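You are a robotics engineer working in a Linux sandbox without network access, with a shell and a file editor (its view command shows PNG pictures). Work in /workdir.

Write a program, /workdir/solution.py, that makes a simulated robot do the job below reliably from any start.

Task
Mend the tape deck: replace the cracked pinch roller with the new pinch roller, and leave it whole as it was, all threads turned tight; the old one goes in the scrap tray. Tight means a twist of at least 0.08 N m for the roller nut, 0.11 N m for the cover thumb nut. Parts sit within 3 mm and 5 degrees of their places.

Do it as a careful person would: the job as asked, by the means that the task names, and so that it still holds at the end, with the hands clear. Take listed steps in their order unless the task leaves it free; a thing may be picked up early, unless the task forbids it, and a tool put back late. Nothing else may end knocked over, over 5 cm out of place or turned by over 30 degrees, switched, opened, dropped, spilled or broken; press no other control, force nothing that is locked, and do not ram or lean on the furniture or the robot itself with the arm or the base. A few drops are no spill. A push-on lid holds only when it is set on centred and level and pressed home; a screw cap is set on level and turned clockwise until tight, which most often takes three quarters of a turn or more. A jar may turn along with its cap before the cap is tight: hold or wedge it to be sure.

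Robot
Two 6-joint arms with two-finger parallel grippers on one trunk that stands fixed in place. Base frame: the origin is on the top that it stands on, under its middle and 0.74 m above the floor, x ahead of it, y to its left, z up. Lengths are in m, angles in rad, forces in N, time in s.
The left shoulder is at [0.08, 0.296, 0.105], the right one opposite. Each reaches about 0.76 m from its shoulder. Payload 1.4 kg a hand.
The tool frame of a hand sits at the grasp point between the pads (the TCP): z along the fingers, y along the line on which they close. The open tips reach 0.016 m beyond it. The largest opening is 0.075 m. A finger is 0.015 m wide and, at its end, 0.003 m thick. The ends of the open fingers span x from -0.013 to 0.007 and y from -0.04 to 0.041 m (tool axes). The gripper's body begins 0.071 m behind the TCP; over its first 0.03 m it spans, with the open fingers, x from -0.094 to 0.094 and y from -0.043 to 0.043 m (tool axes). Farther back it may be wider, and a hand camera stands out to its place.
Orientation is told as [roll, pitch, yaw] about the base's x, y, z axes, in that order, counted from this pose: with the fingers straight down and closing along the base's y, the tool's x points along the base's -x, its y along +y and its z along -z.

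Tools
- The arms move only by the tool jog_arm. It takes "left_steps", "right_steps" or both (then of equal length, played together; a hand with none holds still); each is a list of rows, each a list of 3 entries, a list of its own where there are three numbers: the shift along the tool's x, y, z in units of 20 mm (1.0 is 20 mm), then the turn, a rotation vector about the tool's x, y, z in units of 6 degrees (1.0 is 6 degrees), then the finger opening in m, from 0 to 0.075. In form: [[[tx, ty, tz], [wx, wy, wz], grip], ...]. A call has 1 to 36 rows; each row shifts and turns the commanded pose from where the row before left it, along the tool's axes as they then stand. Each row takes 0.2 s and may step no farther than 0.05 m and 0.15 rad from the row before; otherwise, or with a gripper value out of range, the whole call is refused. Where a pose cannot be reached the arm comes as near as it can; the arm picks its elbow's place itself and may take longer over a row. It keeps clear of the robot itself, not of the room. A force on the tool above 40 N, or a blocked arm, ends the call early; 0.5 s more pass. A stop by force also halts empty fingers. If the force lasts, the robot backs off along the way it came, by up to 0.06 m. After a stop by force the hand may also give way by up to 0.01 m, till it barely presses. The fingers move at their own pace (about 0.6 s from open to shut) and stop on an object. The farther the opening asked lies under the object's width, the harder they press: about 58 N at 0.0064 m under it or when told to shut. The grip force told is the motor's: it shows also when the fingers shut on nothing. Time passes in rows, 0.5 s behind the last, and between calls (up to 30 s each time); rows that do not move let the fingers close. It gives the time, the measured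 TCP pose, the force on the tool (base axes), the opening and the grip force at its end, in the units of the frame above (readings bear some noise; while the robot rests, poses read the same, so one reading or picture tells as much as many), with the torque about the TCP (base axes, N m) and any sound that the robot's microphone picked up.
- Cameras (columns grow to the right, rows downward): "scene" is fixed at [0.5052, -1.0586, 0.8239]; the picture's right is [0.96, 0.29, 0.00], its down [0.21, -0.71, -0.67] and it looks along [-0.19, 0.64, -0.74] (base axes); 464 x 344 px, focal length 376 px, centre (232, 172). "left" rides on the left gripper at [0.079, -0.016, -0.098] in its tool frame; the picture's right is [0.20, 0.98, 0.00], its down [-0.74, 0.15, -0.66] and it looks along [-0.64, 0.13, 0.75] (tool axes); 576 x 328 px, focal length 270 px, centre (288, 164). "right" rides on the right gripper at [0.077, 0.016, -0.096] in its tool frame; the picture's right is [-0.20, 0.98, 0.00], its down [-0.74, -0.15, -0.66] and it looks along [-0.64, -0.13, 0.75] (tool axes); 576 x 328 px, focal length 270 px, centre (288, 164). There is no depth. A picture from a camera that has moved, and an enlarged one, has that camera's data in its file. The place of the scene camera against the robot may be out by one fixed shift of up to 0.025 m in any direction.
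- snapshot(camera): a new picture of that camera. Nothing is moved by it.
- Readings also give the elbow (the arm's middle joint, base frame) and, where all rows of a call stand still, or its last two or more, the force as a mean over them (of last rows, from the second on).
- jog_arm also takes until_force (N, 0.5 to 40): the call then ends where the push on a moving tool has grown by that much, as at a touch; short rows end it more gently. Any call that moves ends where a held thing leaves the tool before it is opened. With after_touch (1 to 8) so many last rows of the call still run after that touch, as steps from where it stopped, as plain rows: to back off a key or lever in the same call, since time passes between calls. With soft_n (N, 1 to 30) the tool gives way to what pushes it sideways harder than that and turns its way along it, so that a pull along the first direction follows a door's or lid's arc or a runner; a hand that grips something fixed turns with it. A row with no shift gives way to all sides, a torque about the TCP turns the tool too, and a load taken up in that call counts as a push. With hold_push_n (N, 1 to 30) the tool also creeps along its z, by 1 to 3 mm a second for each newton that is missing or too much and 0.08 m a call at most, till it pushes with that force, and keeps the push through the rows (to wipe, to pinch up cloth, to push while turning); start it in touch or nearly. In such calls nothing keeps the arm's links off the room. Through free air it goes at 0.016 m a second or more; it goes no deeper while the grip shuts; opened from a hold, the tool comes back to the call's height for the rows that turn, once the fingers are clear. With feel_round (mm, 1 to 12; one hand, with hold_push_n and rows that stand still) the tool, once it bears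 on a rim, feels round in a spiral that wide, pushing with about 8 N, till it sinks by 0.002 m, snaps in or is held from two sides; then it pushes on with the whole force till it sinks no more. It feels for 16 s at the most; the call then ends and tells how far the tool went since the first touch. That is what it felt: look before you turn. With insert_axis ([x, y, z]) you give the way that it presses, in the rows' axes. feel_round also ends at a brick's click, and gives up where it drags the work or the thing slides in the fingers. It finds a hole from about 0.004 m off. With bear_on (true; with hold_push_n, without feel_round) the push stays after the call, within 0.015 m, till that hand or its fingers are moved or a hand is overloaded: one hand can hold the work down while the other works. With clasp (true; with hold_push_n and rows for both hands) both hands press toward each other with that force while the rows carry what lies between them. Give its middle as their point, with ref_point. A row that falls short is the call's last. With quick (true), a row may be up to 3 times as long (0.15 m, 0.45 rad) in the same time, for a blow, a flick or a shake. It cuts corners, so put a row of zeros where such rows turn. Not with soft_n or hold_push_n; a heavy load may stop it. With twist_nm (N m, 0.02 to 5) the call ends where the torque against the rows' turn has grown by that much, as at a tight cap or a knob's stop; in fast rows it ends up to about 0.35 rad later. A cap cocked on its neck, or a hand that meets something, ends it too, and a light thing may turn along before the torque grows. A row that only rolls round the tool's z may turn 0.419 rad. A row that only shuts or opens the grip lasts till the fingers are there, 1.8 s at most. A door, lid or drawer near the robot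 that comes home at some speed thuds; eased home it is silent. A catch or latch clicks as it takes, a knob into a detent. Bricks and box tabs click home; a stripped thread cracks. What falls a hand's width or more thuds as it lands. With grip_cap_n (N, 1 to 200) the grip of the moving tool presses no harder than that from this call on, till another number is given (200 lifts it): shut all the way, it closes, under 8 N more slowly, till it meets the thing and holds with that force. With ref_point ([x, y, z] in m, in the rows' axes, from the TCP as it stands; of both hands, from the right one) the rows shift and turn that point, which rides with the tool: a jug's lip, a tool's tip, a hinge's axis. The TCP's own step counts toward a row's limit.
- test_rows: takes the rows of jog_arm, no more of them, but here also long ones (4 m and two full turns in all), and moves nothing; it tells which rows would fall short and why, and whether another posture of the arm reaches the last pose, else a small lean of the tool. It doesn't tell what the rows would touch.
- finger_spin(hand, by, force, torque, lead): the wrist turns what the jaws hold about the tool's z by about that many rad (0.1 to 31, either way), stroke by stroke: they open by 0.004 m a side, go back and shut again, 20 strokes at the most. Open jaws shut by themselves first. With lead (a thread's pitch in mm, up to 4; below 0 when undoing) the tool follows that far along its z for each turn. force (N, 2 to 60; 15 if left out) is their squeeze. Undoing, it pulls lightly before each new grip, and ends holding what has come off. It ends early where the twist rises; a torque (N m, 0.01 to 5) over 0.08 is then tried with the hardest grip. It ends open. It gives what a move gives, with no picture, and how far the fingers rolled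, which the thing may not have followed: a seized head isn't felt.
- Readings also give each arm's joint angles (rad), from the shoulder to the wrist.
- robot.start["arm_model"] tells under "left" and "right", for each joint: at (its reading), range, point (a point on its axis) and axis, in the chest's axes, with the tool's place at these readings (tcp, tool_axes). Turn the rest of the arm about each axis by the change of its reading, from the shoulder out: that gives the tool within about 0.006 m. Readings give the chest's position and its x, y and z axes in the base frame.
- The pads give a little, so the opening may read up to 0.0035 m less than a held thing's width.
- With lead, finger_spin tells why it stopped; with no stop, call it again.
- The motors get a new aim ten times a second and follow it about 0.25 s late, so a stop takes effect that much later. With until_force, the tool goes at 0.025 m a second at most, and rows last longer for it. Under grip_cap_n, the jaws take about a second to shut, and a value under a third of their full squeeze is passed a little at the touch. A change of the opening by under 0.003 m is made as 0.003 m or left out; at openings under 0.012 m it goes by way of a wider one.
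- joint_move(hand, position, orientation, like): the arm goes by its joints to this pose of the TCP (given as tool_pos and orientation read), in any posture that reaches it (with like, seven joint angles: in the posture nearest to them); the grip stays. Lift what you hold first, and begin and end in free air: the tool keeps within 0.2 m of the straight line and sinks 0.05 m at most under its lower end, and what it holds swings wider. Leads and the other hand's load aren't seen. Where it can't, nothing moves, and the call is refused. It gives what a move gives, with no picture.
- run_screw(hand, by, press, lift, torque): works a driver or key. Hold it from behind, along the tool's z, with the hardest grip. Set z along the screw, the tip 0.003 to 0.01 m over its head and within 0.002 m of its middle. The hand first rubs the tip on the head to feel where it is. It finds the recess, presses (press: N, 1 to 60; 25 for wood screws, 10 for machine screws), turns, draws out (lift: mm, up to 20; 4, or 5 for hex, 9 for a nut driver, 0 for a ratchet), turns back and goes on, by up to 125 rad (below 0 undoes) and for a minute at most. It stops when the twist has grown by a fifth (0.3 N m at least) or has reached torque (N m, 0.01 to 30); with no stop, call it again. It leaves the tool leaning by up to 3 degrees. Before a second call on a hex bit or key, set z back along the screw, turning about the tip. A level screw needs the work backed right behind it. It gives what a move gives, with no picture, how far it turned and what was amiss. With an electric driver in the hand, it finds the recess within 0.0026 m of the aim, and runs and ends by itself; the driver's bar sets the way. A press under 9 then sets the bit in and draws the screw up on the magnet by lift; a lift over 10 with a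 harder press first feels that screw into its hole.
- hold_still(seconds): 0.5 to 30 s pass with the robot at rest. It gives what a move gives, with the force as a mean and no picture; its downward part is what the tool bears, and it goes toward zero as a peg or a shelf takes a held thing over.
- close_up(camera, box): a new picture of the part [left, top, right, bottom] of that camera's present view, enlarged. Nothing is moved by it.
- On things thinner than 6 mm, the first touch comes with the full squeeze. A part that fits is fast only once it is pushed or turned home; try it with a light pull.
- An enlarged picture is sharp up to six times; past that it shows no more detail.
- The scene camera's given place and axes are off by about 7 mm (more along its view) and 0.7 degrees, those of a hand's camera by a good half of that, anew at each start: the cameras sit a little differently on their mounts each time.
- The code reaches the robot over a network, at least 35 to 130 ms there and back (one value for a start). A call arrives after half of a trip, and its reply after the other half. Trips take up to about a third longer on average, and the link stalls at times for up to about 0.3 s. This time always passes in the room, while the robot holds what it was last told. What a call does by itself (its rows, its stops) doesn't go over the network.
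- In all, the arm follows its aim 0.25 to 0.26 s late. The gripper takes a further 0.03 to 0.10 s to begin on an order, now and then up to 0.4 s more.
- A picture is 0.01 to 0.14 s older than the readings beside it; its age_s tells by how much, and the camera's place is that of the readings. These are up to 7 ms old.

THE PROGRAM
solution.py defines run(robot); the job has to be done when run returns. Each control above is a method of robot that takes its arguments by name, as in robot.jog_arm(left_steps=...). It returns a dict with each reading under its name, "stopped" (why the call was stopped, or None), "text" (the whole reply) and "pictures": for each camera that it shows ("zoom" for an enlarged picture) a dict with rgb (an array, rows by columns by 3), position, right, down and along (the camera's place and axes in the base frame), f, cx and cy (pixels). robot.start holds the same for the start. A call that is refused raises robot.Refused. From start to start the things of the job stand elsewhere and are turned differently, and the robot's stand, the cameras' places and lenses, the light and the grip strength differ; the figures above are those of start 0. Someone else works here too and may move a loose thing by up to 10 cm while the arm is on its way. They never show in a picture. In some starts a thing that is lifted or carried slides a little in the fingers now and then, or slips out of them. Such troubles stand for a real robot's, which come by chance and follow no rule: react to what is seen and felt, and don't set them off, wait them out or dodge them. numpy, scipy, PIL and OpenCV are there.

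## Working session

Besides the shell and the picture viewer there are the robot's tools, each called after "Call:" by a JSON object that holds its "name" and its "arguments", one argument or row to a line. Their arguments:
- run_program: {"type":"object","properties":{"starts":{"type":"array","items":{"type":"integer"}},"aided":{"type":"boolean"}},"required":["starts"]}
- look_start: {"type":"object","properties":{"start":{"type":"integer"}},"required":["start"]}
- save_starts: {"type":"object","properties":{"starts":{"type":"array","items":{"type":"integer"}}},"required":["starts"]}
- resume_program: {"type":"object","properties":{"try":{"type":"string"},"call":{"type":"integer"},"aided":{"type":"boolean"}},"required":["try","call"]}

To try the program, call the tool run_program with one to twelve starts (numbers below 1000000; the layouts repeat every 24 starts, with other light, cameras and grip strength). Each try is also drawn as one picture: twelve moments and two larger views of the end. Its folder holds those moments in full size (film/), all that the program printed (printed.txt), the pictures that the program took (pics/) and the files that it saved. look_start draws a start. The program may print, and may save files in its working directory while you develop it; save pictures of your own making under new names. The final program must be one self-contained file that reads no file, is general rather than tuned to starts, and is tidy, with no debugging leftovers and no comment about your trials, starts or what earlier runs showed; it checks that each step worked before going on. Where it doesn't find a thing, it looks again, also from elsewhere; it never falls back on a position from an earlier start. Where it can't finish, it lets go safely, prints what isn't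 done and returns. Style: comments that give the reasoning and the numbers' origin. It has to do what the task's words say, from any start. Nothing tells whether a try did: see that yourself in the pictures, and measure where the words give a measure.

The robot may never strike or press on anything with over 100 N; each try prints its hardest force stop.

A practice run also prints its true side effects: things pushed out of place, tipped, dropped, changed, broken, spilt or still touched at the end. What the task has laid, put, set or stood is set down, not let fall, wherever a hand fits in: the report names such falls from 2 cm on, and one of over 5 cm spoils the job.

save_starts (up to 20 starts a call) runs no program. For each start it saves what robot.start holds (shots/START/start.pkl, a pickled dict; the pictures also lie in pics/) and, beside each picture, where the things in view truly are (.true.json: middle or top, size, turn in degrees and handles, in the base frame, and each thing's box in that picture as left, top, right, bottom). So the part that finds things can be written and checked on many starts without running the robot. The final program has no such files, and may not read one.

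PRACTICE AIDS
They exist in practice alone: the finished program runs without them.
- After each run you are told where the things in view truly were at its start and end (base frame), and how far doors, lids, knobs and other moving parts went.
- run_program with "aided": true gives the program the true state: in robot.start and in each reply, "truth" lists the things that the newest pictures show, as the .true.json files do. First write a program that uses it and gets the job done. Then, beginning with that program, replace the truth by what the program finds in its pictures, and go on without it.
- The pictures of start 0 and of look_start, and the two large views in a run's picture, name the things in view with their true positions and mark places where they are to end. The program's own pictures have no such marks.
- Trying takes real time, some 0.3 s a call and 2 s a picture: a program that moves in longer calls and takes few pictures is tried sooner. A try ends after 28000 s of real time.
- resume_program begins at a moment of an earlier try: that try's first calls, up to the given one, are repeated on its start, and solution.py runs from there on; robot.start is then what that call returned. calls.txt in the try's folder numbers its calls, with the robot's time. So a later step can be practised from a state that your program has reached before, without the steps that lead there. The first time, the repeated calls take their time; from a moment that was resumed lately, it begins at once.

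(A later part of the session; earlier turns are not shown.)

Call:
{"name": "run_program", "arguments": {
  "starts": [331,307,278,284,287,288,289,290,291,292,293,294],
  "aided": true
}}

```text
start 331: the program ran to its end; ended at 1386 s after 888 calls; force stops 0; side effects: none; picture: runs/047_start331/film.png
truly, at the start (base frame, m): new pinch roller middle [0.139, -0.214, 0.007], turned 49.0 degrees; head cover middle [0.298, -0.38, 0.09], turned -45.0 degrees; cover thumb nut middle [0.249, -0.331, 0.116], turned -45.0 degrees; cover thumb nut middle [0.348, -0.43, 0.117], turned 15.0 degrees; deck scrap top [0.525, -0.553, 0.004], turned -6.0 degrees; tape deck middle [0.361, -0.318, 0.062], turned -45.0 degrees; scrap tray middle [0.525, -0.553, 0.013], turned -6.0 degrees; leaflet middle [0.501, -0.07, 0.133], turned -43.0 degrees
truly, at the end (base frame, m): head cover middle [0.297, -0.381, 0.089], turned -45.0 degrees; cover thumb nut middle [0.249, -0.331, 0.116], turned 106.0 degrees; cover thumb nut middle [0.348, -0.43, 0.116], turned -172.0 degrees; cracked pinch roller middle [0.525, -0.545, 0.011], turned -8.0 degrees; deck scrap top [0.525, -0.553, 0.004], turned -6.0 degrees; tape deck middle [0.361, -0.318, 0.062], turned -45.0 degrees; scrap tray middle [0.525, -0.553, 0.013], turned -6.0 degrees; leaflet middle [0.501, -0.07, 0.133], turned -43.0 degrees

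start 307: the program ran to its end; ended at 1405 s after 897 calls; force stops 0; side effects: none; picture: runs/047_start307/film.png
truly, at the start (base frame, m): head cover middle [0.298, -0.38, 0.09], turned -45.0 degrees; cover thumb nut middle [0.249, -0.331, 0.116], turned -45.0 degrees; cover thumb nut middle [0.348, -0.43, 0.116], turned -70.0 degrees; deck scrap top [0.525, -0.553, 0.004], turned -6.0 degrees; tape deck middle [0.361, -0.318, 0.062], turned -45.0 degrees; scrap tray middle [0.525, -0.553, 0.013], turned -6.0 degrees; leaflet middle [0.501, -0.07, 0.133], turned -43.0 degrees
truly, at the end (base frame, m): head cover middle [0.299, -0.381, 0.089], turned -45.0 degrees; cover thumb nut middle [0.249, -0.331, 0.116], turned 103.0 degrees; cover thumb nut middle [0.348, -0.43, 0.116], turned 85.0 degrees; cracked pinch roller middle [0.519, -0.539, 0.011], turned -8.0 degrees; deck scrap top [0.525, -0.553, 0.004], turned -6.0 degrees; tape deck middle [0.361, -0.318, 0.062], turned -45.0 degrees; scrap tray middle [0.525, -0.553, 0.013], turned -6.0 degrees; leaflet middle [0.501, -0.07, 0.133], turned -43.0 degrees

start 278: the program ran to its end; ended at 1365 s after 822 calls; force stops 0; side effects: none; picture: runs/047_start278/film.png
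truly, at the start (base frame, m): new pinch roller middle [0.122, -0.165, 0.007], turned 150.0 degrees; head cover middle [0.298, -0.38, 0.09], turned -45.0 degrees; cover thumb nut middle [0.249, -0.331, 0.116], turned -45.0 degrees; cover thumb nut middle [0.348, -0.43, 0.116], turned -70.0 degrees; deck scrap top [0.521, -0.566, 0.004], turned -29.0 degrees; tape deck middle [0.361, -0.318, 0.062], turned -45.0 degrees; scrap tray middle [0.521, -0.566, 0.013], turned -29.0 degrees; leaflet middle [0.527, -0.09, 0.133], turned -40.0 degrees
truly, at the end (base frame, m): head cover middle [0.298, -0.381, 0.089], turned -45.0 degrees; cover thumb nut middle [0.249, -0.331, 0.116], turned 171.0 degrees; cover thumb nut middle [0.348, -0.43, 0.116], turned 104.0 degrees; cracked pinch roller middle [0.517, -0.56, 0.011], turned -8.0 degrees; deck scrap top [0.521, -0.566, 0.004], turned -29.0 degrees; tape deck middle [0.361, -0.318, 0.062], turned -45.0 degrees; scrap tray middle [0.521, -0.566, 0.013], turned -29.0 degrees; leaflet middle [0.527, -0.09, 0.133], turned -40.0 degrees

start 284: the program ran to its end; ended at 617 s after 330 calls; force stops 0; side effects: none; picture: runs/047_start284/film.png
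truly, at the start (base frame, m): new pinch roller middle [0.063, -0.047, 0.007], turned -149.0 degrees; head cover middle [0.298, -0.381, 0.089], turned -45.0 degrees; cover thumb nut middle [0.249, -0.331, 0.116], turned -45.0 degrees; cover thumb nut middle [0.347, -0.43, 0.116], turned -71.0 degrees; deck scrap top [0.631, -0.566, 0.004], turned -55.0 degrees; tape deck middle [0.36, -0.319, 0.062], turned -45.0 degrees
truly, at the end (base frame, m): new pinch roller middle [0.059, -0.05, 0.007], turned -149.0 degrees; nylon spacer middle [0.433, -0.416, 0.072], turned -47.0 degrees; head cover middle [0.392, -0.287, 0.089], turned 45.0 degrees; roller nut middle [0.371, -0.475, 0.074], turned -163.0 degrees; cover thumb nut middle [0.296, -0.29, 0.075], turned -148.0 degrees; cover thumb nut middle [0.388, -0.384, 0.075], turned -166.0 degrees; cracked pinch roller middle [0.63, -0.562, 0.011], turned 0.0 degrees; deck scrap top [0.631, -0.568, 0.004], turned -55.0 degrees; tape deck middle [0.36, -0.319, 0.062], turned -45.0 degrees
EXC <run_path>.Cramped: the hand has no room at the new roller

start 287: the program ran to its end; ended at 1305 s after 840 calls; force stops 0; side effects: none; picture: runs/047_start287/film.png
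truly, at the start (base frame, m): new pinch roller middle [0.245, -0.091, 0.007], turned 7.0 degrees; head cover middle [0.298, -0.38, 0.09], turned -45.0 degrees; cover thumb nut middle [0.249, -0.331, 0.116], turned -45.0 degrees; cover thumb nut middle [0.348, -0.43, 0.116], turned -66.0 degrees; deck scrap top [0.556, -0.551, 0.004], turned -36.0 degrees; tape deck middle [0.361, -0.318, 0.062], turned -45.0 degrees; scrap tray middle [0.556, -0.551, 0.013], turned -36.0 degrees
truly, at the end (base frame, m): head cover middle [0.299, -0.382, 0.089], turned -46.0 degrees; cover thumb nut middle [0.249, -0.331, 0.116], turned 171.0 degrees; cover thumb nut middle [0.348, -0.43, 0.116], turned 143.0 degrees; cracked pinch roller middle [0.549, -0.549, 0.011], turned 131.0 degrees; deck scrap top [0.555, -0.549, 0.004], turned -36.0 degrees; tape deck middle [0.361, -0.318, 0.062], turned -45.0 degrees; scrap tray middle [0.555, -0.549, 0.013], turned -36.0 degrees; leaflet middle [0.624, -0.196, 0.133], turned -41.0 degrees

start 288: the program ran to its end; ended at 1602 s after 1032 calls; force stops 0; side effects: none; picture: runs/047_start288/film.png
truly, at the start (base frame, m): new pinch roller middle [0.117, -0.137, 0.007], turned -136.0 degrees; head cover middle [0.298, -0.38, 0.09], turned -45.0 degrees; cover thumb nut middle [0.249, -0.331, 0.116], turned -45.0 degrees; cover thumb nut middle [0.348, -0.43, 0.116], turned -50.0 degrees; deck scrap top [0.442, -0.64, 0.004], turned -82.0 degrees; tape deck middle [0.361, -0.318, 0.062], turned -45.0 degrees; scrap tray middle [0.442, -0.64, 0.013], turned -82.0 degrees; leaflet middle [0.55, -0.099, 0.133], turned -43.0 degrees
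truly, at the end (base frame, m): head cover middle [0.298, -0.382, 0.089], turned -45.0 degrees; cover thumb nut middle [0.249, -0.331, 0.116], turned 174.0 degrees; cover thumb nut middle [0.348, -0.43, 0.116], turned 98.0 degrees; cracked pinch roller middle [0.438, -0.642, 0.011], turned 117.0 degrees; deck scrap top [0.442, -0.64, 0.004], turned -82.0 degrees; tape deck middle [0.361, -0.318, 0.062], turned -45.0 degrees; scrap tray middle [0.442, -0.64, 0.013], turned -82.0 degrees; leaflet middle [0.55, -0.099, 0.133], turned -43.0 degrees

start 289: the program ran to its end; ended at 1360 s after 852 calls; force stops 0; side effects: none; picture: runs/047_start289/film.png
truly, at the start (base frame, m): new pinch roller middle [0.157, -0.18, 0.007], turned -26.0 degrees; head cover middle [0.298, -0.38, 0.09], turned -45.0 degrees; cover thumb nut middle [0.249, -0.331, 0.116], turned -45.0 degrees; cover thumb nut middle [0.348, -0.43, 0.116], turned -45.0 degrees; deck scrap top [0.493, -0.567, 0.004], turned -54.0 degrees; tape deck middle [0.361, -0.318, 0.062], turned -45.0 degrees; scrap tray middle [0.493, -0.567, 0.013], turned -54.0 degrees
truly, at the end (base frame, m): head cover middle [0.298, -0.379, 0.089], turned -45.0 degrees; cover thumb nut middle [0.348, -0.43, 0.116], turned 160.0 degrees; cracked pinch roller middle [0.48, -0.568, 0.011], turned 128.0 degrees; deck scrap top [0.493, -0.567, 0.004], turned -54.0 degrees; tape deck middle [0.361, -0.318, 0.062], turned -45.0 degrees; scrap tray middle [0.493, -0.567, 0.013], turned -54.0 degrees; leaflet middle [0.633, -0.158, 0.133], turned -51.0 degrees

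start 290: the program ran to its end; ended at 1326 s after 837 calls; force stops 0; side effects: none; picture: runs/047_start290/film.png
truly, at the start (base frame, m): new pinch roller middle [0.159, -0.162, 0.007], turned -79.0 degrees; head cover middle [0.298, -0.38, 0.09], turned -45.0 degrees; cover thumb nut middle [0.249, -0.331, 0.116], turned -45.0 degrees; cover thumb nut middle [0.348, -0.43, 0.116], turned -67.0 degrees; deck scrap top [0.488, -0.604, 0.004], turned -54.0 degrees; tape deck middle [0.361, -0.318, 0.062], turned -45.0 degrees; scrap tray middle [0.488, -0.604, 0.013], turned -54.0 degrees; leaflet middle [0.557, -0.086, 0.133], turned -52.0 degrees
truly, at the end (base frame, m): head cover middle [0.297, -0.38, 0.089], turned -45.0 degrees; cover thumb nut middle [0.249, -0.331, 0.116], turned 172.0 degrees; cover thumb nut middle [0.348, -0.43, 0.116], turned 127.0 degrees; cracked pinch roller middle [0.48, -0.602, 0.011], turned -16.0 degrees; deck scrap top [0.488, -0.604, 0.004], turned -54.0 degrees; tape deck middle [0.361, -0.318, 0.062], turned -45.0 degrees; scrap tray middle [0.488, -0.604, 0.013], turned -54.0 degrees; leaflet middle [0.557, -0.086, 0.133], turned -52.0 degrees

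start 291: the program ran to its end; ended at 1368 s after 796 calls; force stops 0; side effects: none; picture: runs/047_start291/film.png
truly, at the start (base frame, m): new pinch roller middle [0.228, -0.086, 0.007], turned -89.0 degrees; head cover middle [0.298, -0.381, 0.09], turned -45.0 degrees; cover thumb nut middle [0.249, -0.331, 0.116], turned -45.0 degrees; cover thumb nut middle [0.348, -0.43, 0.116], turned -41.0 degrees; deck scrap top [0.586, -0.521, 0.004], turned -68.0 degrees; tape deck middle [0.36, -0.319, 0.062], turned -45.0 degrees; scrap tray middle [0.586, -0.521, 0.013], turned -68.0 degrees
truly, at the end (base frame, m): head cover middle [0.298, -0.381, 0.089], turned -46.0 degrees; cover thumb nut middle [0.249, -0.331, 0.116], turned 173.0 degrees; cover thumb nut middle [0.348, -0.43, 0.116], turned -169.0 degrees; cracked pinch roller middle [0.581, -0.522, 0.011], turned 135.0 degrees; deck scrap top [0.587, -0.521, 0.004], turned -68.0 degrees; tape deck middle [0.36, -0.319, 0.062], turned -45.0 degrees; scrap tray middle [0.587, -0.521, 0.013], turned -68.0 degrees; leaflet middle [0.652, -0.186, 0.133], turned -40.0 degrees

start 292: the program ran to its end; ended at 1313 s after 820 calls; force stops 0; side effects: none; picture: runs/047_start292/film.png
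truly, at the start (base frame, m): new pinch roller middle [0.172, -0.109, 0.007], turned -103.0 degrees; head cover middle [0.298, -0.38, 0.09], turned -45.0 degrees; cover thumb nut middle [0.249, -0.331, 0.116], turned -45.0 degrees; cover thumb nut middle [0.348, -0.43, 0.116], turned -45.0 degrees; deck scrap top [0.571, -0.492, 0.004], turned -47.0 degrees; tape deck middle [0.361, -0.318, 0.062], turned -45.0 degrees; scrap tray middle [0.571, -0.492, 0.013], turned -47.0 degrees
truly, at the end (base frame, m): head cover middle [0.299, -0.381, 0.089], turned -45.0 degrees; cover thumb nut middle [0.249, -0.331, 0.116], turned 171.0 degrees; cover thumb nut middle [0.348, -0.43, 0.116], turned 162.0 degrees; cracked pinch roller middle [0.56, -0.496, 0.011], turned 137.0 degrees; deck scrap top [0.569, -0.489, 0.004], turned -47.0 degrees; tape deck middle [0.361, -0.318, 0.062], turned -45.0 degrees; scrap tray middle [0.569, -0.489, 0.013], turned -47.0 degrees; leaflet middle [0.558, -0.144, 0.133], turned -45.0 degrees

start 293: the program ran to its end; ended at 1352 s after 861 calls; force stops 0; side effects: none; picture: runs/047_start293/film.png
truly, at the start (base frame, m): new pinch roller middle [0.121, -0.14, 0.007], turned 118.0 degrees; head cover middle [0.298, -0.381, 0.089], turned -45.0 degrees; cover thumb nut middle [0.249, -0.331, 0.116], turned -45.0 degrees; cover thumb nut middle [0.348, -0.43, 0.116], turned -73.0 degrees; deck scrap top [0.616, -0.512, 0.004], turned -69.0 degrees; tape deck middle [0.361, -0.318, 0.062], turned -45.0 degrees; leaflet middle [0.556, -0.095, 0.133], turned -43.0 degrees
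truly, at the end (base frame, m): head cover middle [0.298, -0.38, 0.089], turned -45.0 degrees; cover thumb nut middle [0.249, -0.331, 0.116], turned 173.0 degrees; cover thumb nut middle [0.348, -0.43, 0.116], turned 130.0 degrees; cracked pinch roller middle [0.61, -0.511, 0.011], turned 133.0 degrees; deck scrap top [0.611, -0.507, 0.004], turned -70.0 degrees; tape deck middle [0.361, -0.318, 0.062], turned -45.0 degrees; scrap tray middle [0.611, -0.507, 0.013], turned -70.0 degrees; leaflet middle [0.556, -0.095, 0.133], turned -43.0 degrees

start 294: the program ran to its end; ended at 1368 s after 854 calls; force stops 0; side effects: none; picture: runs/047_start294/film.png
truly, at the start (base frame, m): head cover middle [0.298, -0.38, 0.09], turned -45.0 degrees; cover thumb nut middle [0.249, -0.331, 0.116], turned -45.0 degrees; cover thumb nut middle [0.348, -0.43, 0.116], turned -45.0 degrees; deck scrap top [0.511, -0.561, 0.004], turned -25.0 degrees; tape deck middle [0.361, -0.318, 0.062], turned -45.0 degrees; leaflet middle [0.514, -0.026, 0.133], turned -51.0 degrees; scrap tray middle [0.511, -0.561, 0.013], turned -25.0 degrees
truly, at the end (base frame, m): head cover middle [0.299, -0.379, 0.089], turned -45.0 degrees; cover thumb nut middle [0.249, -0.331, 0.116], turned 169.0 degrees; cover thumb nut middle [0.348, -0.43, 0.116], turned 175.0 degrees; cracked pinch roller middle [0.503, -0.562, 0.011], turned 129.0 degrees; deck scrap top [0.511, -0.561, 0.004], turned -25.0 degrees; tape deck middle [0.361, -0.318, 0.062], turned -45.0 degrees; scrap tray middle [0.511, -0.561, 0.013], turned -25.0 degrees; leaflet middle [0.514, -0.026, 0.133], turned -51.0 degrees
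```

```bash
cd /workdir; ls; ls runs | tail -30; cat dev/final.sh; wc -l src/*; for s in 331 307 278 284 287 288 289 290 291 292 293 294; do echo "#### $s"; grep "TT \|wrench" runs/047_start$s/trace.txt | cut -c1-160 | tail -60 | awk 'NR%1==0' | tail -0; done
```

```text
__pycache__
dev
pics
runs
shots
solution.py
src
start0
tmp
042_start260
042_start283
042_start43
043_start276
043_start277
043_start278
043_start279
043_start281
043_start282
043_start284
043_start285
043_start286
043_start307
043_start308
043_start331
044_start331
045_start331
046_start331
047_start278
047_start284
047_start287
047_start288
047_start289
047_start290
047_start291
047_start292
047_start293
047_start294
047_start307
047_start331
#!/bin/bash
cd /workdir; cat src/[0-6]*.py | grep -v '# DEV$' > solution.py; python3 -m py_compile solution.py && echo final built
  200 src/10_geometry.py
  195 src/20_edges.py
  204 src/30_shapes.py
  250 src/40_arm.py
  295 src/50_eyes.py
  667 src/60_job.py
   82 src/65_steps.py
 1893 total
#### 331
#### 307
#### 278
#### 284
#### 287
#### 288
#### 289
#### 290
#### 291
#### 292
#### 293
#### 294
```

```bash
cd /workdir; cat dev/e28.py; grep "=====\|TT \|wrench" runs/047_start331/trace.txt | cut -c1-170 | tail -120
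```

```text
def nutline(robot,arm,nut):
    robot.snapshot(camera='right')
    t=sorted([t for t in truth(robot) if t[1][2]>.09],key=lambda t:np.linalg.norm(np.array(t[1])-apply(arm.deck,nut.home)))[0]
    return '%.2f %.1f %s'%(arm.reading['right_moment'][2],np.degrees(yaw_of(arm.pose())),t[2])
def twist_test(job,nut,steps=16,force=55):
    hand=job.hand;arm=hand.arm;robot=hand.robot
    log('===== TEST',nut.name)
    yaw=arm.easy_yaw(nut.home)+50*DEG
    hand.travel(hand.short_of(nut,hand.grasp(nut,yaw)),nut.opening);hand.eyes.look()
    hand.regrip(nut,yaw);hand.close_on(nut,force)
    for k in range(steps):
        log('TT',nutline(robot,arm,nut))
        if arm.reading['right_moment'][2]>.33: break
        hand.stroke(nut,-2.5*DEG)
    arm.set_grip(nut.opening)
def main(robot):
    job=fresh(robot)
    try:
        dosteps(job,0,11)
        twist_test(job,job.roller_nut)
        dosteps(job,11,99)
        twist_test(job,job.left_nut);twist_test(job,job.right_nut)
    finally: job.hand.retire()
[0 0s] ===== 0 find the deck
[7 7s] ===== 1 measure the arm against the deck
[19 22s] ===== 2 take off the left thumb nut
[80 160s] ===== 3 take off the right thumb nut
[147 307s] ===== 4 take off the cover
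[162 331s] ===== 5 take off the roller nut
[233 480s] ===== 6 take off the spacer
[256 502s] ===== 7 put the cracked roller in the scrap tray
[281 535s] ===== 8 put on the new roller
[364 619s] ===== 9 put on the spacer
[395 646s] ===== 10 screw on the roller nut
[494 812s] wrench 0.31 p [ 19.3  -2.1 112.2] yaw 68.5 tilt [ 0.2 -0.2] F -1.0 0.3 -1.2 M -0.08 -0.03 0.31 w 22.9 42.2 [('roller nu', [0.31, -0.397, 0.099], -139.0, 0)]
[495 814s] wrench 0.18 p [ 19.5  -2.  112.1] yaw 64.5 tilt [-0.2 -0.1] F -1.5 0.6 -0.4 M -0.07 -0.01 0.18 w 22.9 41.6 [('roller nu', [0.31, -0.397, 0.099], -139.0, 0)]
[496 816s] wrench 0.12 p [ 20.2  -1.2 112.3] yaw 59.9 tilt [-0.2 -0.1] F 0.4 -0.4 0.0 M 0.07 0.03 0.12 w 22.7 40.1 [('roller nu', [0.31, -0.397, 0.099], -139.0, 0)]
[497 817s] wrench -0.06 p [ 20.2  -1.3 112.3] yaw 54.4 tilt [-0.3 -0.2] F 0.6 0.1 0.3 M 0.1 0.14 -0.06 w 22.3 38.1 [('roller nu', [0.31, -0.397, 0.099], -139.0, 0)]
[498 819s] wrench 0.11 p [ 21.   -1.3 112.3] yaw 49.9 tilt [-0.5 -0.2] F -0.7 0.3 -0.5 M 0.01 0.02 0.11 w 21.8 36.1 [('roller nu', [0.31, -0.397, 0.099], -139.0, 0)]
[499 820s] wrench 0.36 p [ 21.4  -1.  112.2] yaw 46.9 tilt [-0.6 -0. ] F -1.1 0.2 -0.5 M 0.03 0.01 0.36 w 22.1 37.2 [('roller nu', [0.31, -0.397, 0.099], -139.0, 0)]
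[500 822s] wrench 0.42 p [ 21.9  -0.8 112.1] yaw 44.4 tilt [-0.5 -0. ] F 0.3 -0.2 -0.8 M -0.08 0.08 0.42 w 22.1 37.4 [('roller nu', [0.31, -0.397, 0.099], -139.0, 0)]
[501 823s] ===== TEST roller nut
[509 832s] TT -0.01 71.9 -139.0
[511 834s] TT 0.31 71.5 -139.0
[513 835s] TT 0.28 71.2 -139.0
[515 837s] TT 0.33 71.0 -139.0
[517 838s] TT 0.32 70.8 -139.0
[519 840s] TT 0.31 70.5 -139.0
[521 842s] TT 0.35 70.3 -139.0
[522 843s] ===== 11 put on the cover
[544 872s] ===== 12 screw on the left thumb nut
[640 1039s] wrench 0.12 p [-70.2   1.  128.4] yaw 80.6 tilt [ 0.3 -0.8] F 0.3 -1.0 0.6 M 0.17 0.24 0.12 w 21.8 41.1 [('cover thu', [0.249, -0.331, 0.116], 124.0, 0), ('co
[641 1040s] wrench 0.11 p [-70.1   1.  128.7] yaw 76.6 tilt [ 0.3 -0.8] F 0.3 -0.3 1.1 M 0.25 0.25 0.11 w 21.8 41.2 [('cover thu', [0.249, -0.331, 0.116], 122.0, 0), ('co
[642 1042s] wrench 0.12 p [-70.1   1.2 128.7] yaw 72.4 tilt [-0.1 -0.8] F 0.3 -1.3 -0.5 M 0.01 0.08 0.12 w 21.8 41.0 [('cover thu', [0.249, -0.331, 0.116], 122.0, 0), ('c
[643 1043s] wrench 0.04 p [-69.6   1.7 128.7] yaw 67.6 tilt [-0.3 -0.7] F 1.3 0.9 0.8 M -0.01 0.04 0.04 w 21.6 39.7 [('cover thu', [0.249, -0.331, 0.116], 122.0, 0), ('co
[644 1045s] wrench -0.01 p [-69.4   1.9 128.7] yaw 62.5 tilt [-0.5 -0.7] F 0.3 -0.5 0.2 M 0.18 0.17 -0.01 w 21.2 38.0 [('cover thu', [0.249, -0.331, 0.116], 122.0, 0), ('
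[645 1046s] wrench 0.17 p [-69.5   1.6 128.4] yaw 58.4 tilt [-0.6 -0.9] F -0.5 -0.6 0.8 M 0.13 0.03 0.17 w 21.0 36.1 [('cover thu', [0.249, -0.331, 0.116], 121.0, 0), ('c
[646 1048s] wrench 0.26 p [-69.3   1.5 128.5] yaw 55.0 tilt [-0.8 -0.7] F 1.4 -0.3 0.1 M 0.13 0.1 0.26 w 21.0 36.8 [('cover thu', [0.249, -0.331, 0.116], 119.0, 0), ('cov
[647 1050s] wrench 0.25 p [-69.1   1.6 128.4] yaw 51.6 tilt [-0.9 -0.8] F -0.6 -2.1 -0.4 M 0.34 0.02 0.25 w 21.0 37.4 [('cover thu', [0.249, -0.331, 0.116], 117.0, 0), ('
[648 1051s] ===== 13 screw on the right thumb nut
[745 1220s] wrench 0.12 p [ 69.5   1.6 127.5] yaw 64.4 tilt [-0.3  0.8] F -0.5 -0.3 -1.4 M 0.0 0.05 0.12 w 21.8 40.3 [('cover thu', [0.249, -0.331, 0.116], 117.0, 0), ('c
[746 1221s] wrench 0.04 p [ 70.1   2.3 127.4] yaw 59.2 tilt [-0.5  1. ] F 1.4 0.0 -0.8 M -0.09 -0.07 0.04 w 21.4 39.0 [('cover thu', [0.249, -0.331, 0.116], 117.0, 0), ('
[747 1223s] wrench 0.00 p [ 70.7   2.7 127.6] yaw 54.0 tilt [-0.7  1.2] F -1.4 -0.5 -0.6 M 0.05 0.04 0.0 w 21.0 37.3 [('cover thu', [0.249, -0.331, 0.116], 117.0, 0), ('c
[748 1224s] wrench 0.10 p [ 71.1   3.1 127.5] yaw 50.0 tilt [-0.7  1.2] F -0.8 -0.7 -0.3 M 0.0 -0.01 0.1 w 21.0 36.2 [('cover thu', [0.249, -0.331, 0.116], 117.0, 0), ('c
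[749 1226s] wrench 0.21 p [ 71.1   2.9 127.6] yaw 46.2 tilt [-0.9  1.6] F -1.9 1.1 -0.1 M -0.08 -0.05 0.21 w 21.0 36.7 [('cover thu', [0.249, -0.331, 0.116], 117.0, 0), (
[750 1228s] wrench 0.22 p [ 71.3   2.8 127.6] yaw 42.6 tilt [-1.   1.9] F -0.3 0.6 0.1 M 0.0 -0.01 0.22 w 21.0 36.2 [('cover thu', [0.249, -0.331, 0.116], 117.0, 0), ('co
[751 1229s] wrench 0.24 p [ 71.6   2.8 127.4] yaw 39.1 tilt [-1.1  2.3] F -1.4 -0.6 -0.6 M 0.05 -0.07 0.24 w 21.0 36.4 [('cover thu', [0.249, -0.331, 0.116], 117.0, 0), (
[752 1231s] wrench 0.29 p [ 71.9   2.8 127.4] yaw 35.9 tilt [-1.2  2.5] F -1.1 -0.8 -0.2 M 0.08 -0.14 0.29 w 21.0 37.5 [('cover thu', [0.249, -0.331, 0.116], 117.0, 0), (
[753 1232s] ===== 14 tighten the thumb nuts in turn
[761 1244s] wrench 0.30 p [-68.9   0.8 129.5] yaw 81.5 tilt [-0.1 -0.3] F 0.6 -1.0 0.6 M 0.19 0.19 0.3 w 21.2 41.5 [('cover thu', [0.249, -0.331, 0.116], 115.0, 0), ('cov
[762 1245s] wrench 0.29 p [-68.8   0.7 129.4] yaw 78.5 tilt [-0.4  0. ] F 0.0 -0.1 0.6 M 0.02 0.12 0.29 w 21.2 41.5 [('cover thu', [0.249, -0.331, 0.116], 112.0, 0), ('co
[771 1258s] wrench 0.09 p [ 70.7   0.9 127.1] yaw 64.1 tilt [-0.4  0.2] F -0.4 -0.1 -0.2 M -0.14 -0.02 0.09 w 21.4 42.3 [('cover thu', [0.249, -0.331, 0.116], 112.0, 0), 
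[772 1259s] wrench 0.06 p [ 70.7   1.  127.1] yaw 59.1 tilt [-0.5  0.4] F -1.1 1.4 0.3 M -0.14 0.03 0.06 w 21.4 41.7 [('cover thu', [0.249, -0.331, 0.116], 112.0, 0), ('c
[773 1261s] wrench 0.11 p [ 70.8   1.  127.3] yaw 54.1 tilt [-0.7  0.6] F -0.1 0.3 0.0 M 0.03 -0.04 0.11 w 21.6 42.8 [('cover thu', [0.249, -0.331, 0.116], 112.0, 0), ('c
[774 1262s] wrench 0.14 p [ 71.   1. 127.] yaw 49.3 tilt [-0.8  1. ] F 0.1 -0.6 0.1 M -0.04 -0.03 0.14 w 21.6 42.4 [('cover thu', [0.249, -0.331, 0.116], 112.0, 0), ('cov
[775 1264s] wrench 0.12 p [ 70.9   0.9 126.9] yaw 44.7 tilt [-0.8  1.1] F -0.4 0.5 -0.4 M -0.08 -0.03 0.12 w 21.6 41.9 [('cover thu', [0.249, -0.331, 0.116], 112.0, 0), (
[776 1266s] wrench 0.16 p [ 70.8   0.8 127. ] yaw 40.3 tilt [-0.8  1.3] F -1.0 0.4 -0.1 M -0.05 -0.04 0.16 w 21.4 42.4 [('cover thu', [0.249, -0.331, 0.116], 112.0, 0), (
[777 1267s] wrench 0.11 p [ 70.9   0.8 126.9] yaw 35.7 tilt [-0.8  1.5] F -0.9 1.2 0.4 M -0.03 -0.04 0.11 w 21.4 41.4 [('cover thu', [0.249, -0.331, 0.116], 112.0, 0), ('
[778 1269s] wrench 0.16 p [ 70.9   0.9 126.9] yaw 31.4 tilt [-0.7  1.6] F -1.3 0.2 0.5 M -0.01 -0.06 0.16 w 21.4 41.5 [('cover thu', [0.249, -0.331, 0.116], 112.0, 0), ('
[779 1270s] wrench 0.15 p [ 70.9   0.8 126.9] yaw 27.1 tilt [-0.8  1.8] F -0.3 0.0 0.0 M 0.01 -0.08 0.15 w 21.4 41.0 [('cover thu', [0.249, -0.331, 0.116], 112.0, 0), ('c
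[780 1272s] wrench 0.13 p [ 71.    0.6 127. ] yaw 22.9 tilt [-0.6  1.8] F -1.5 -0.8 -0.1 M 0.01 -0.06 0.13 w 21.4 41.3 [('cover thu', [0.249, -0.331, 0.116], 112.0, 0), (
[781 1274s] wrench 0.16 p [ 71.    0.6 127.1] yaw 18.8 tilt [-0.5  1.9] F -0.5 1.1 0.8 M 0.0 -0.12 0.16 w 21.4 41.2 [('cover thu', [0.249, -0.331, 0.116], 112.0, 0), ('co
[782 1275s] wrench 0.21 p [ 71.1   0.5 126.9] yaw 14.8 tilt [-0.4  1.9] F 0.5 1.3 -0.8 M -0.08 -0.01 0.21 w 21.4 41.2 [('cover thu', [0.249, -0.331, 0.116], 112.0, 0), ('
[783 1277s] wrench 0.10 p [ 71.1   0.4 127.3] yaw 10.8 tilt [-0.3  1.8] F -1.3 -1.1 -0.4 M 0.01 -0.16 0.1 w 21.4 41.5 [('cover thu', [0.249, -0.331, 0.116], 112.0, 0), ('
[792 1290s] wrench 0.28 p [-69.3   0.2 127.7] yaw 81.1 tilt [-0.2  0. ] F -0.2 0.4 -0.3 M -0.06 0.1 0.28 w 21.0 41.2 [('cover thu', [0.249, -0.331, 0.116], 112.0, 0), ('c
[793 1291s] wrench 0.31 p [-69.1   0.3 127.8] yaw 78.2 tilt [-0.5  0.2] F -1.0 -0.5 -0.1 M 0.22 0.18 0.31 w 21.2 40.8 [('cover thu', [0.249, -0.331, 0.116], 110.0, 0), ('
[803 1305s] wrench 0.08 p [ 71.1   1.5 128. ] yaw 64.4 tilt [ 0.  -0.1] F 0.4 1.3 0.1 M -0.11 -0.02 0.08 w 21.6 40.0 [('cover thu', [0.249, -0.331, 0.116], 110.0, 0), ('c
[804 1307s] wrench 0.03 p [ 70.8   1.5 127.9] yaw 59.2 tilt [-0.1  0. ] F -0.2 0.2 -0.9 M 0.02 0.01 0.03 w 21.4 38.5 [('cover thu', [0.249, -0.331, 0.116], 110.0, 0), ('c
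[805 1308s] wrench 0.09 p [ 71.    1.7 127.9] yaw 54.4 tilt [-0.1  0. ] F -0.3 -0.6 -0.3 M 0.14 0.1 0.09 w 21.0 36.7 [('cover thu', [0.249, -0.331, 0.116], 110.0, 0), ('c
[806 1310s] wrench 0.29 p [ 71.3   1.7 128.1] yaw 51.0 tilt [-0.3  0.1] F 0.5 0.7 -0.2 M -0.01 0.05 0.29 w 21.0 37.1 [('cover thu', [0.249, -0.331, 0.116], 110.0, 0), ('c
[807 1311s] wrench 0.38 p [ 71.8   2.  128.2] yaw 48.4 tilt [-0.4  0.3] F -0.3 -0.7 0.0 M 0.13 -0.01 0.38 w 21.2 38.0 [('cover thu', [0.249, -0.331, 0.116], 110.0, 0), ('
[808 1312s] ===== TEST left thumb nut
[816 1322s] TT 0.01 84.9 110.0
[818 1323s] TT 0.18 84.1 110.0
[820 1325s] TT 0.17 83.2 110.0
[822 1327s] TT 0.20 82.5 110.0
[824 1328s] TT 0.12 81.9 110.0
[826 1330s] TT 0.18 81.5 109.0
[828 1332s] TT 0.21 80.9 109.0
[830 1333s] TT 0.18 80.3 109.0
[832 1335s] TT 0.20 79.9 109.0
[834 1337s] TT 0.20 79.4 108.0
[836 1338s] TT 0.17 78.9 108.0
[838 1340s] TT 0.19 78.5 108.0
[840 1342s] TT 0.17 78.0 107.0
[842 1343s] TT 0.22 77.5 107.0
[844 1345s] TT 0.20 77.1 107.0
[846 1346s] TT 0.25 76.8 106.0
[848 1349s] ===== TEST right thumb nut
[855 1358s] TT 0.00 69.1 -172.0
[857 1359s] TT 0.19 68.8 -172.0
[859 1361s] TT 0.21 68.2 -172.0
[861 1362s] TT 0.23 67.7 -172.0
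[863 1364s] TT 0.21 67.3 -172.0
[865 1366s] TT 0.19 66.7 -172.0
[867 1367s] TT 0.23 66.1 -172.0
[869 1369s] TT 0.22 65.6 -172.0
[871 1371s] TT 0.13 64.9 -172.0
[873 1372s] TT 0.17 64.2 -172.0
[875 1374s] TT 0.15 63.4 -172.0
[877 1376s] TT 0.11 62.4 -172.0
[879 1377s] TT 0.12 61.3 -172.0
[881 1379s] TT 0.07 60.0 -172.0
[883 1380s] TT 0.07 58.5 -172.0
[885 1382s] TT 0.02 57.0 -172.0
```

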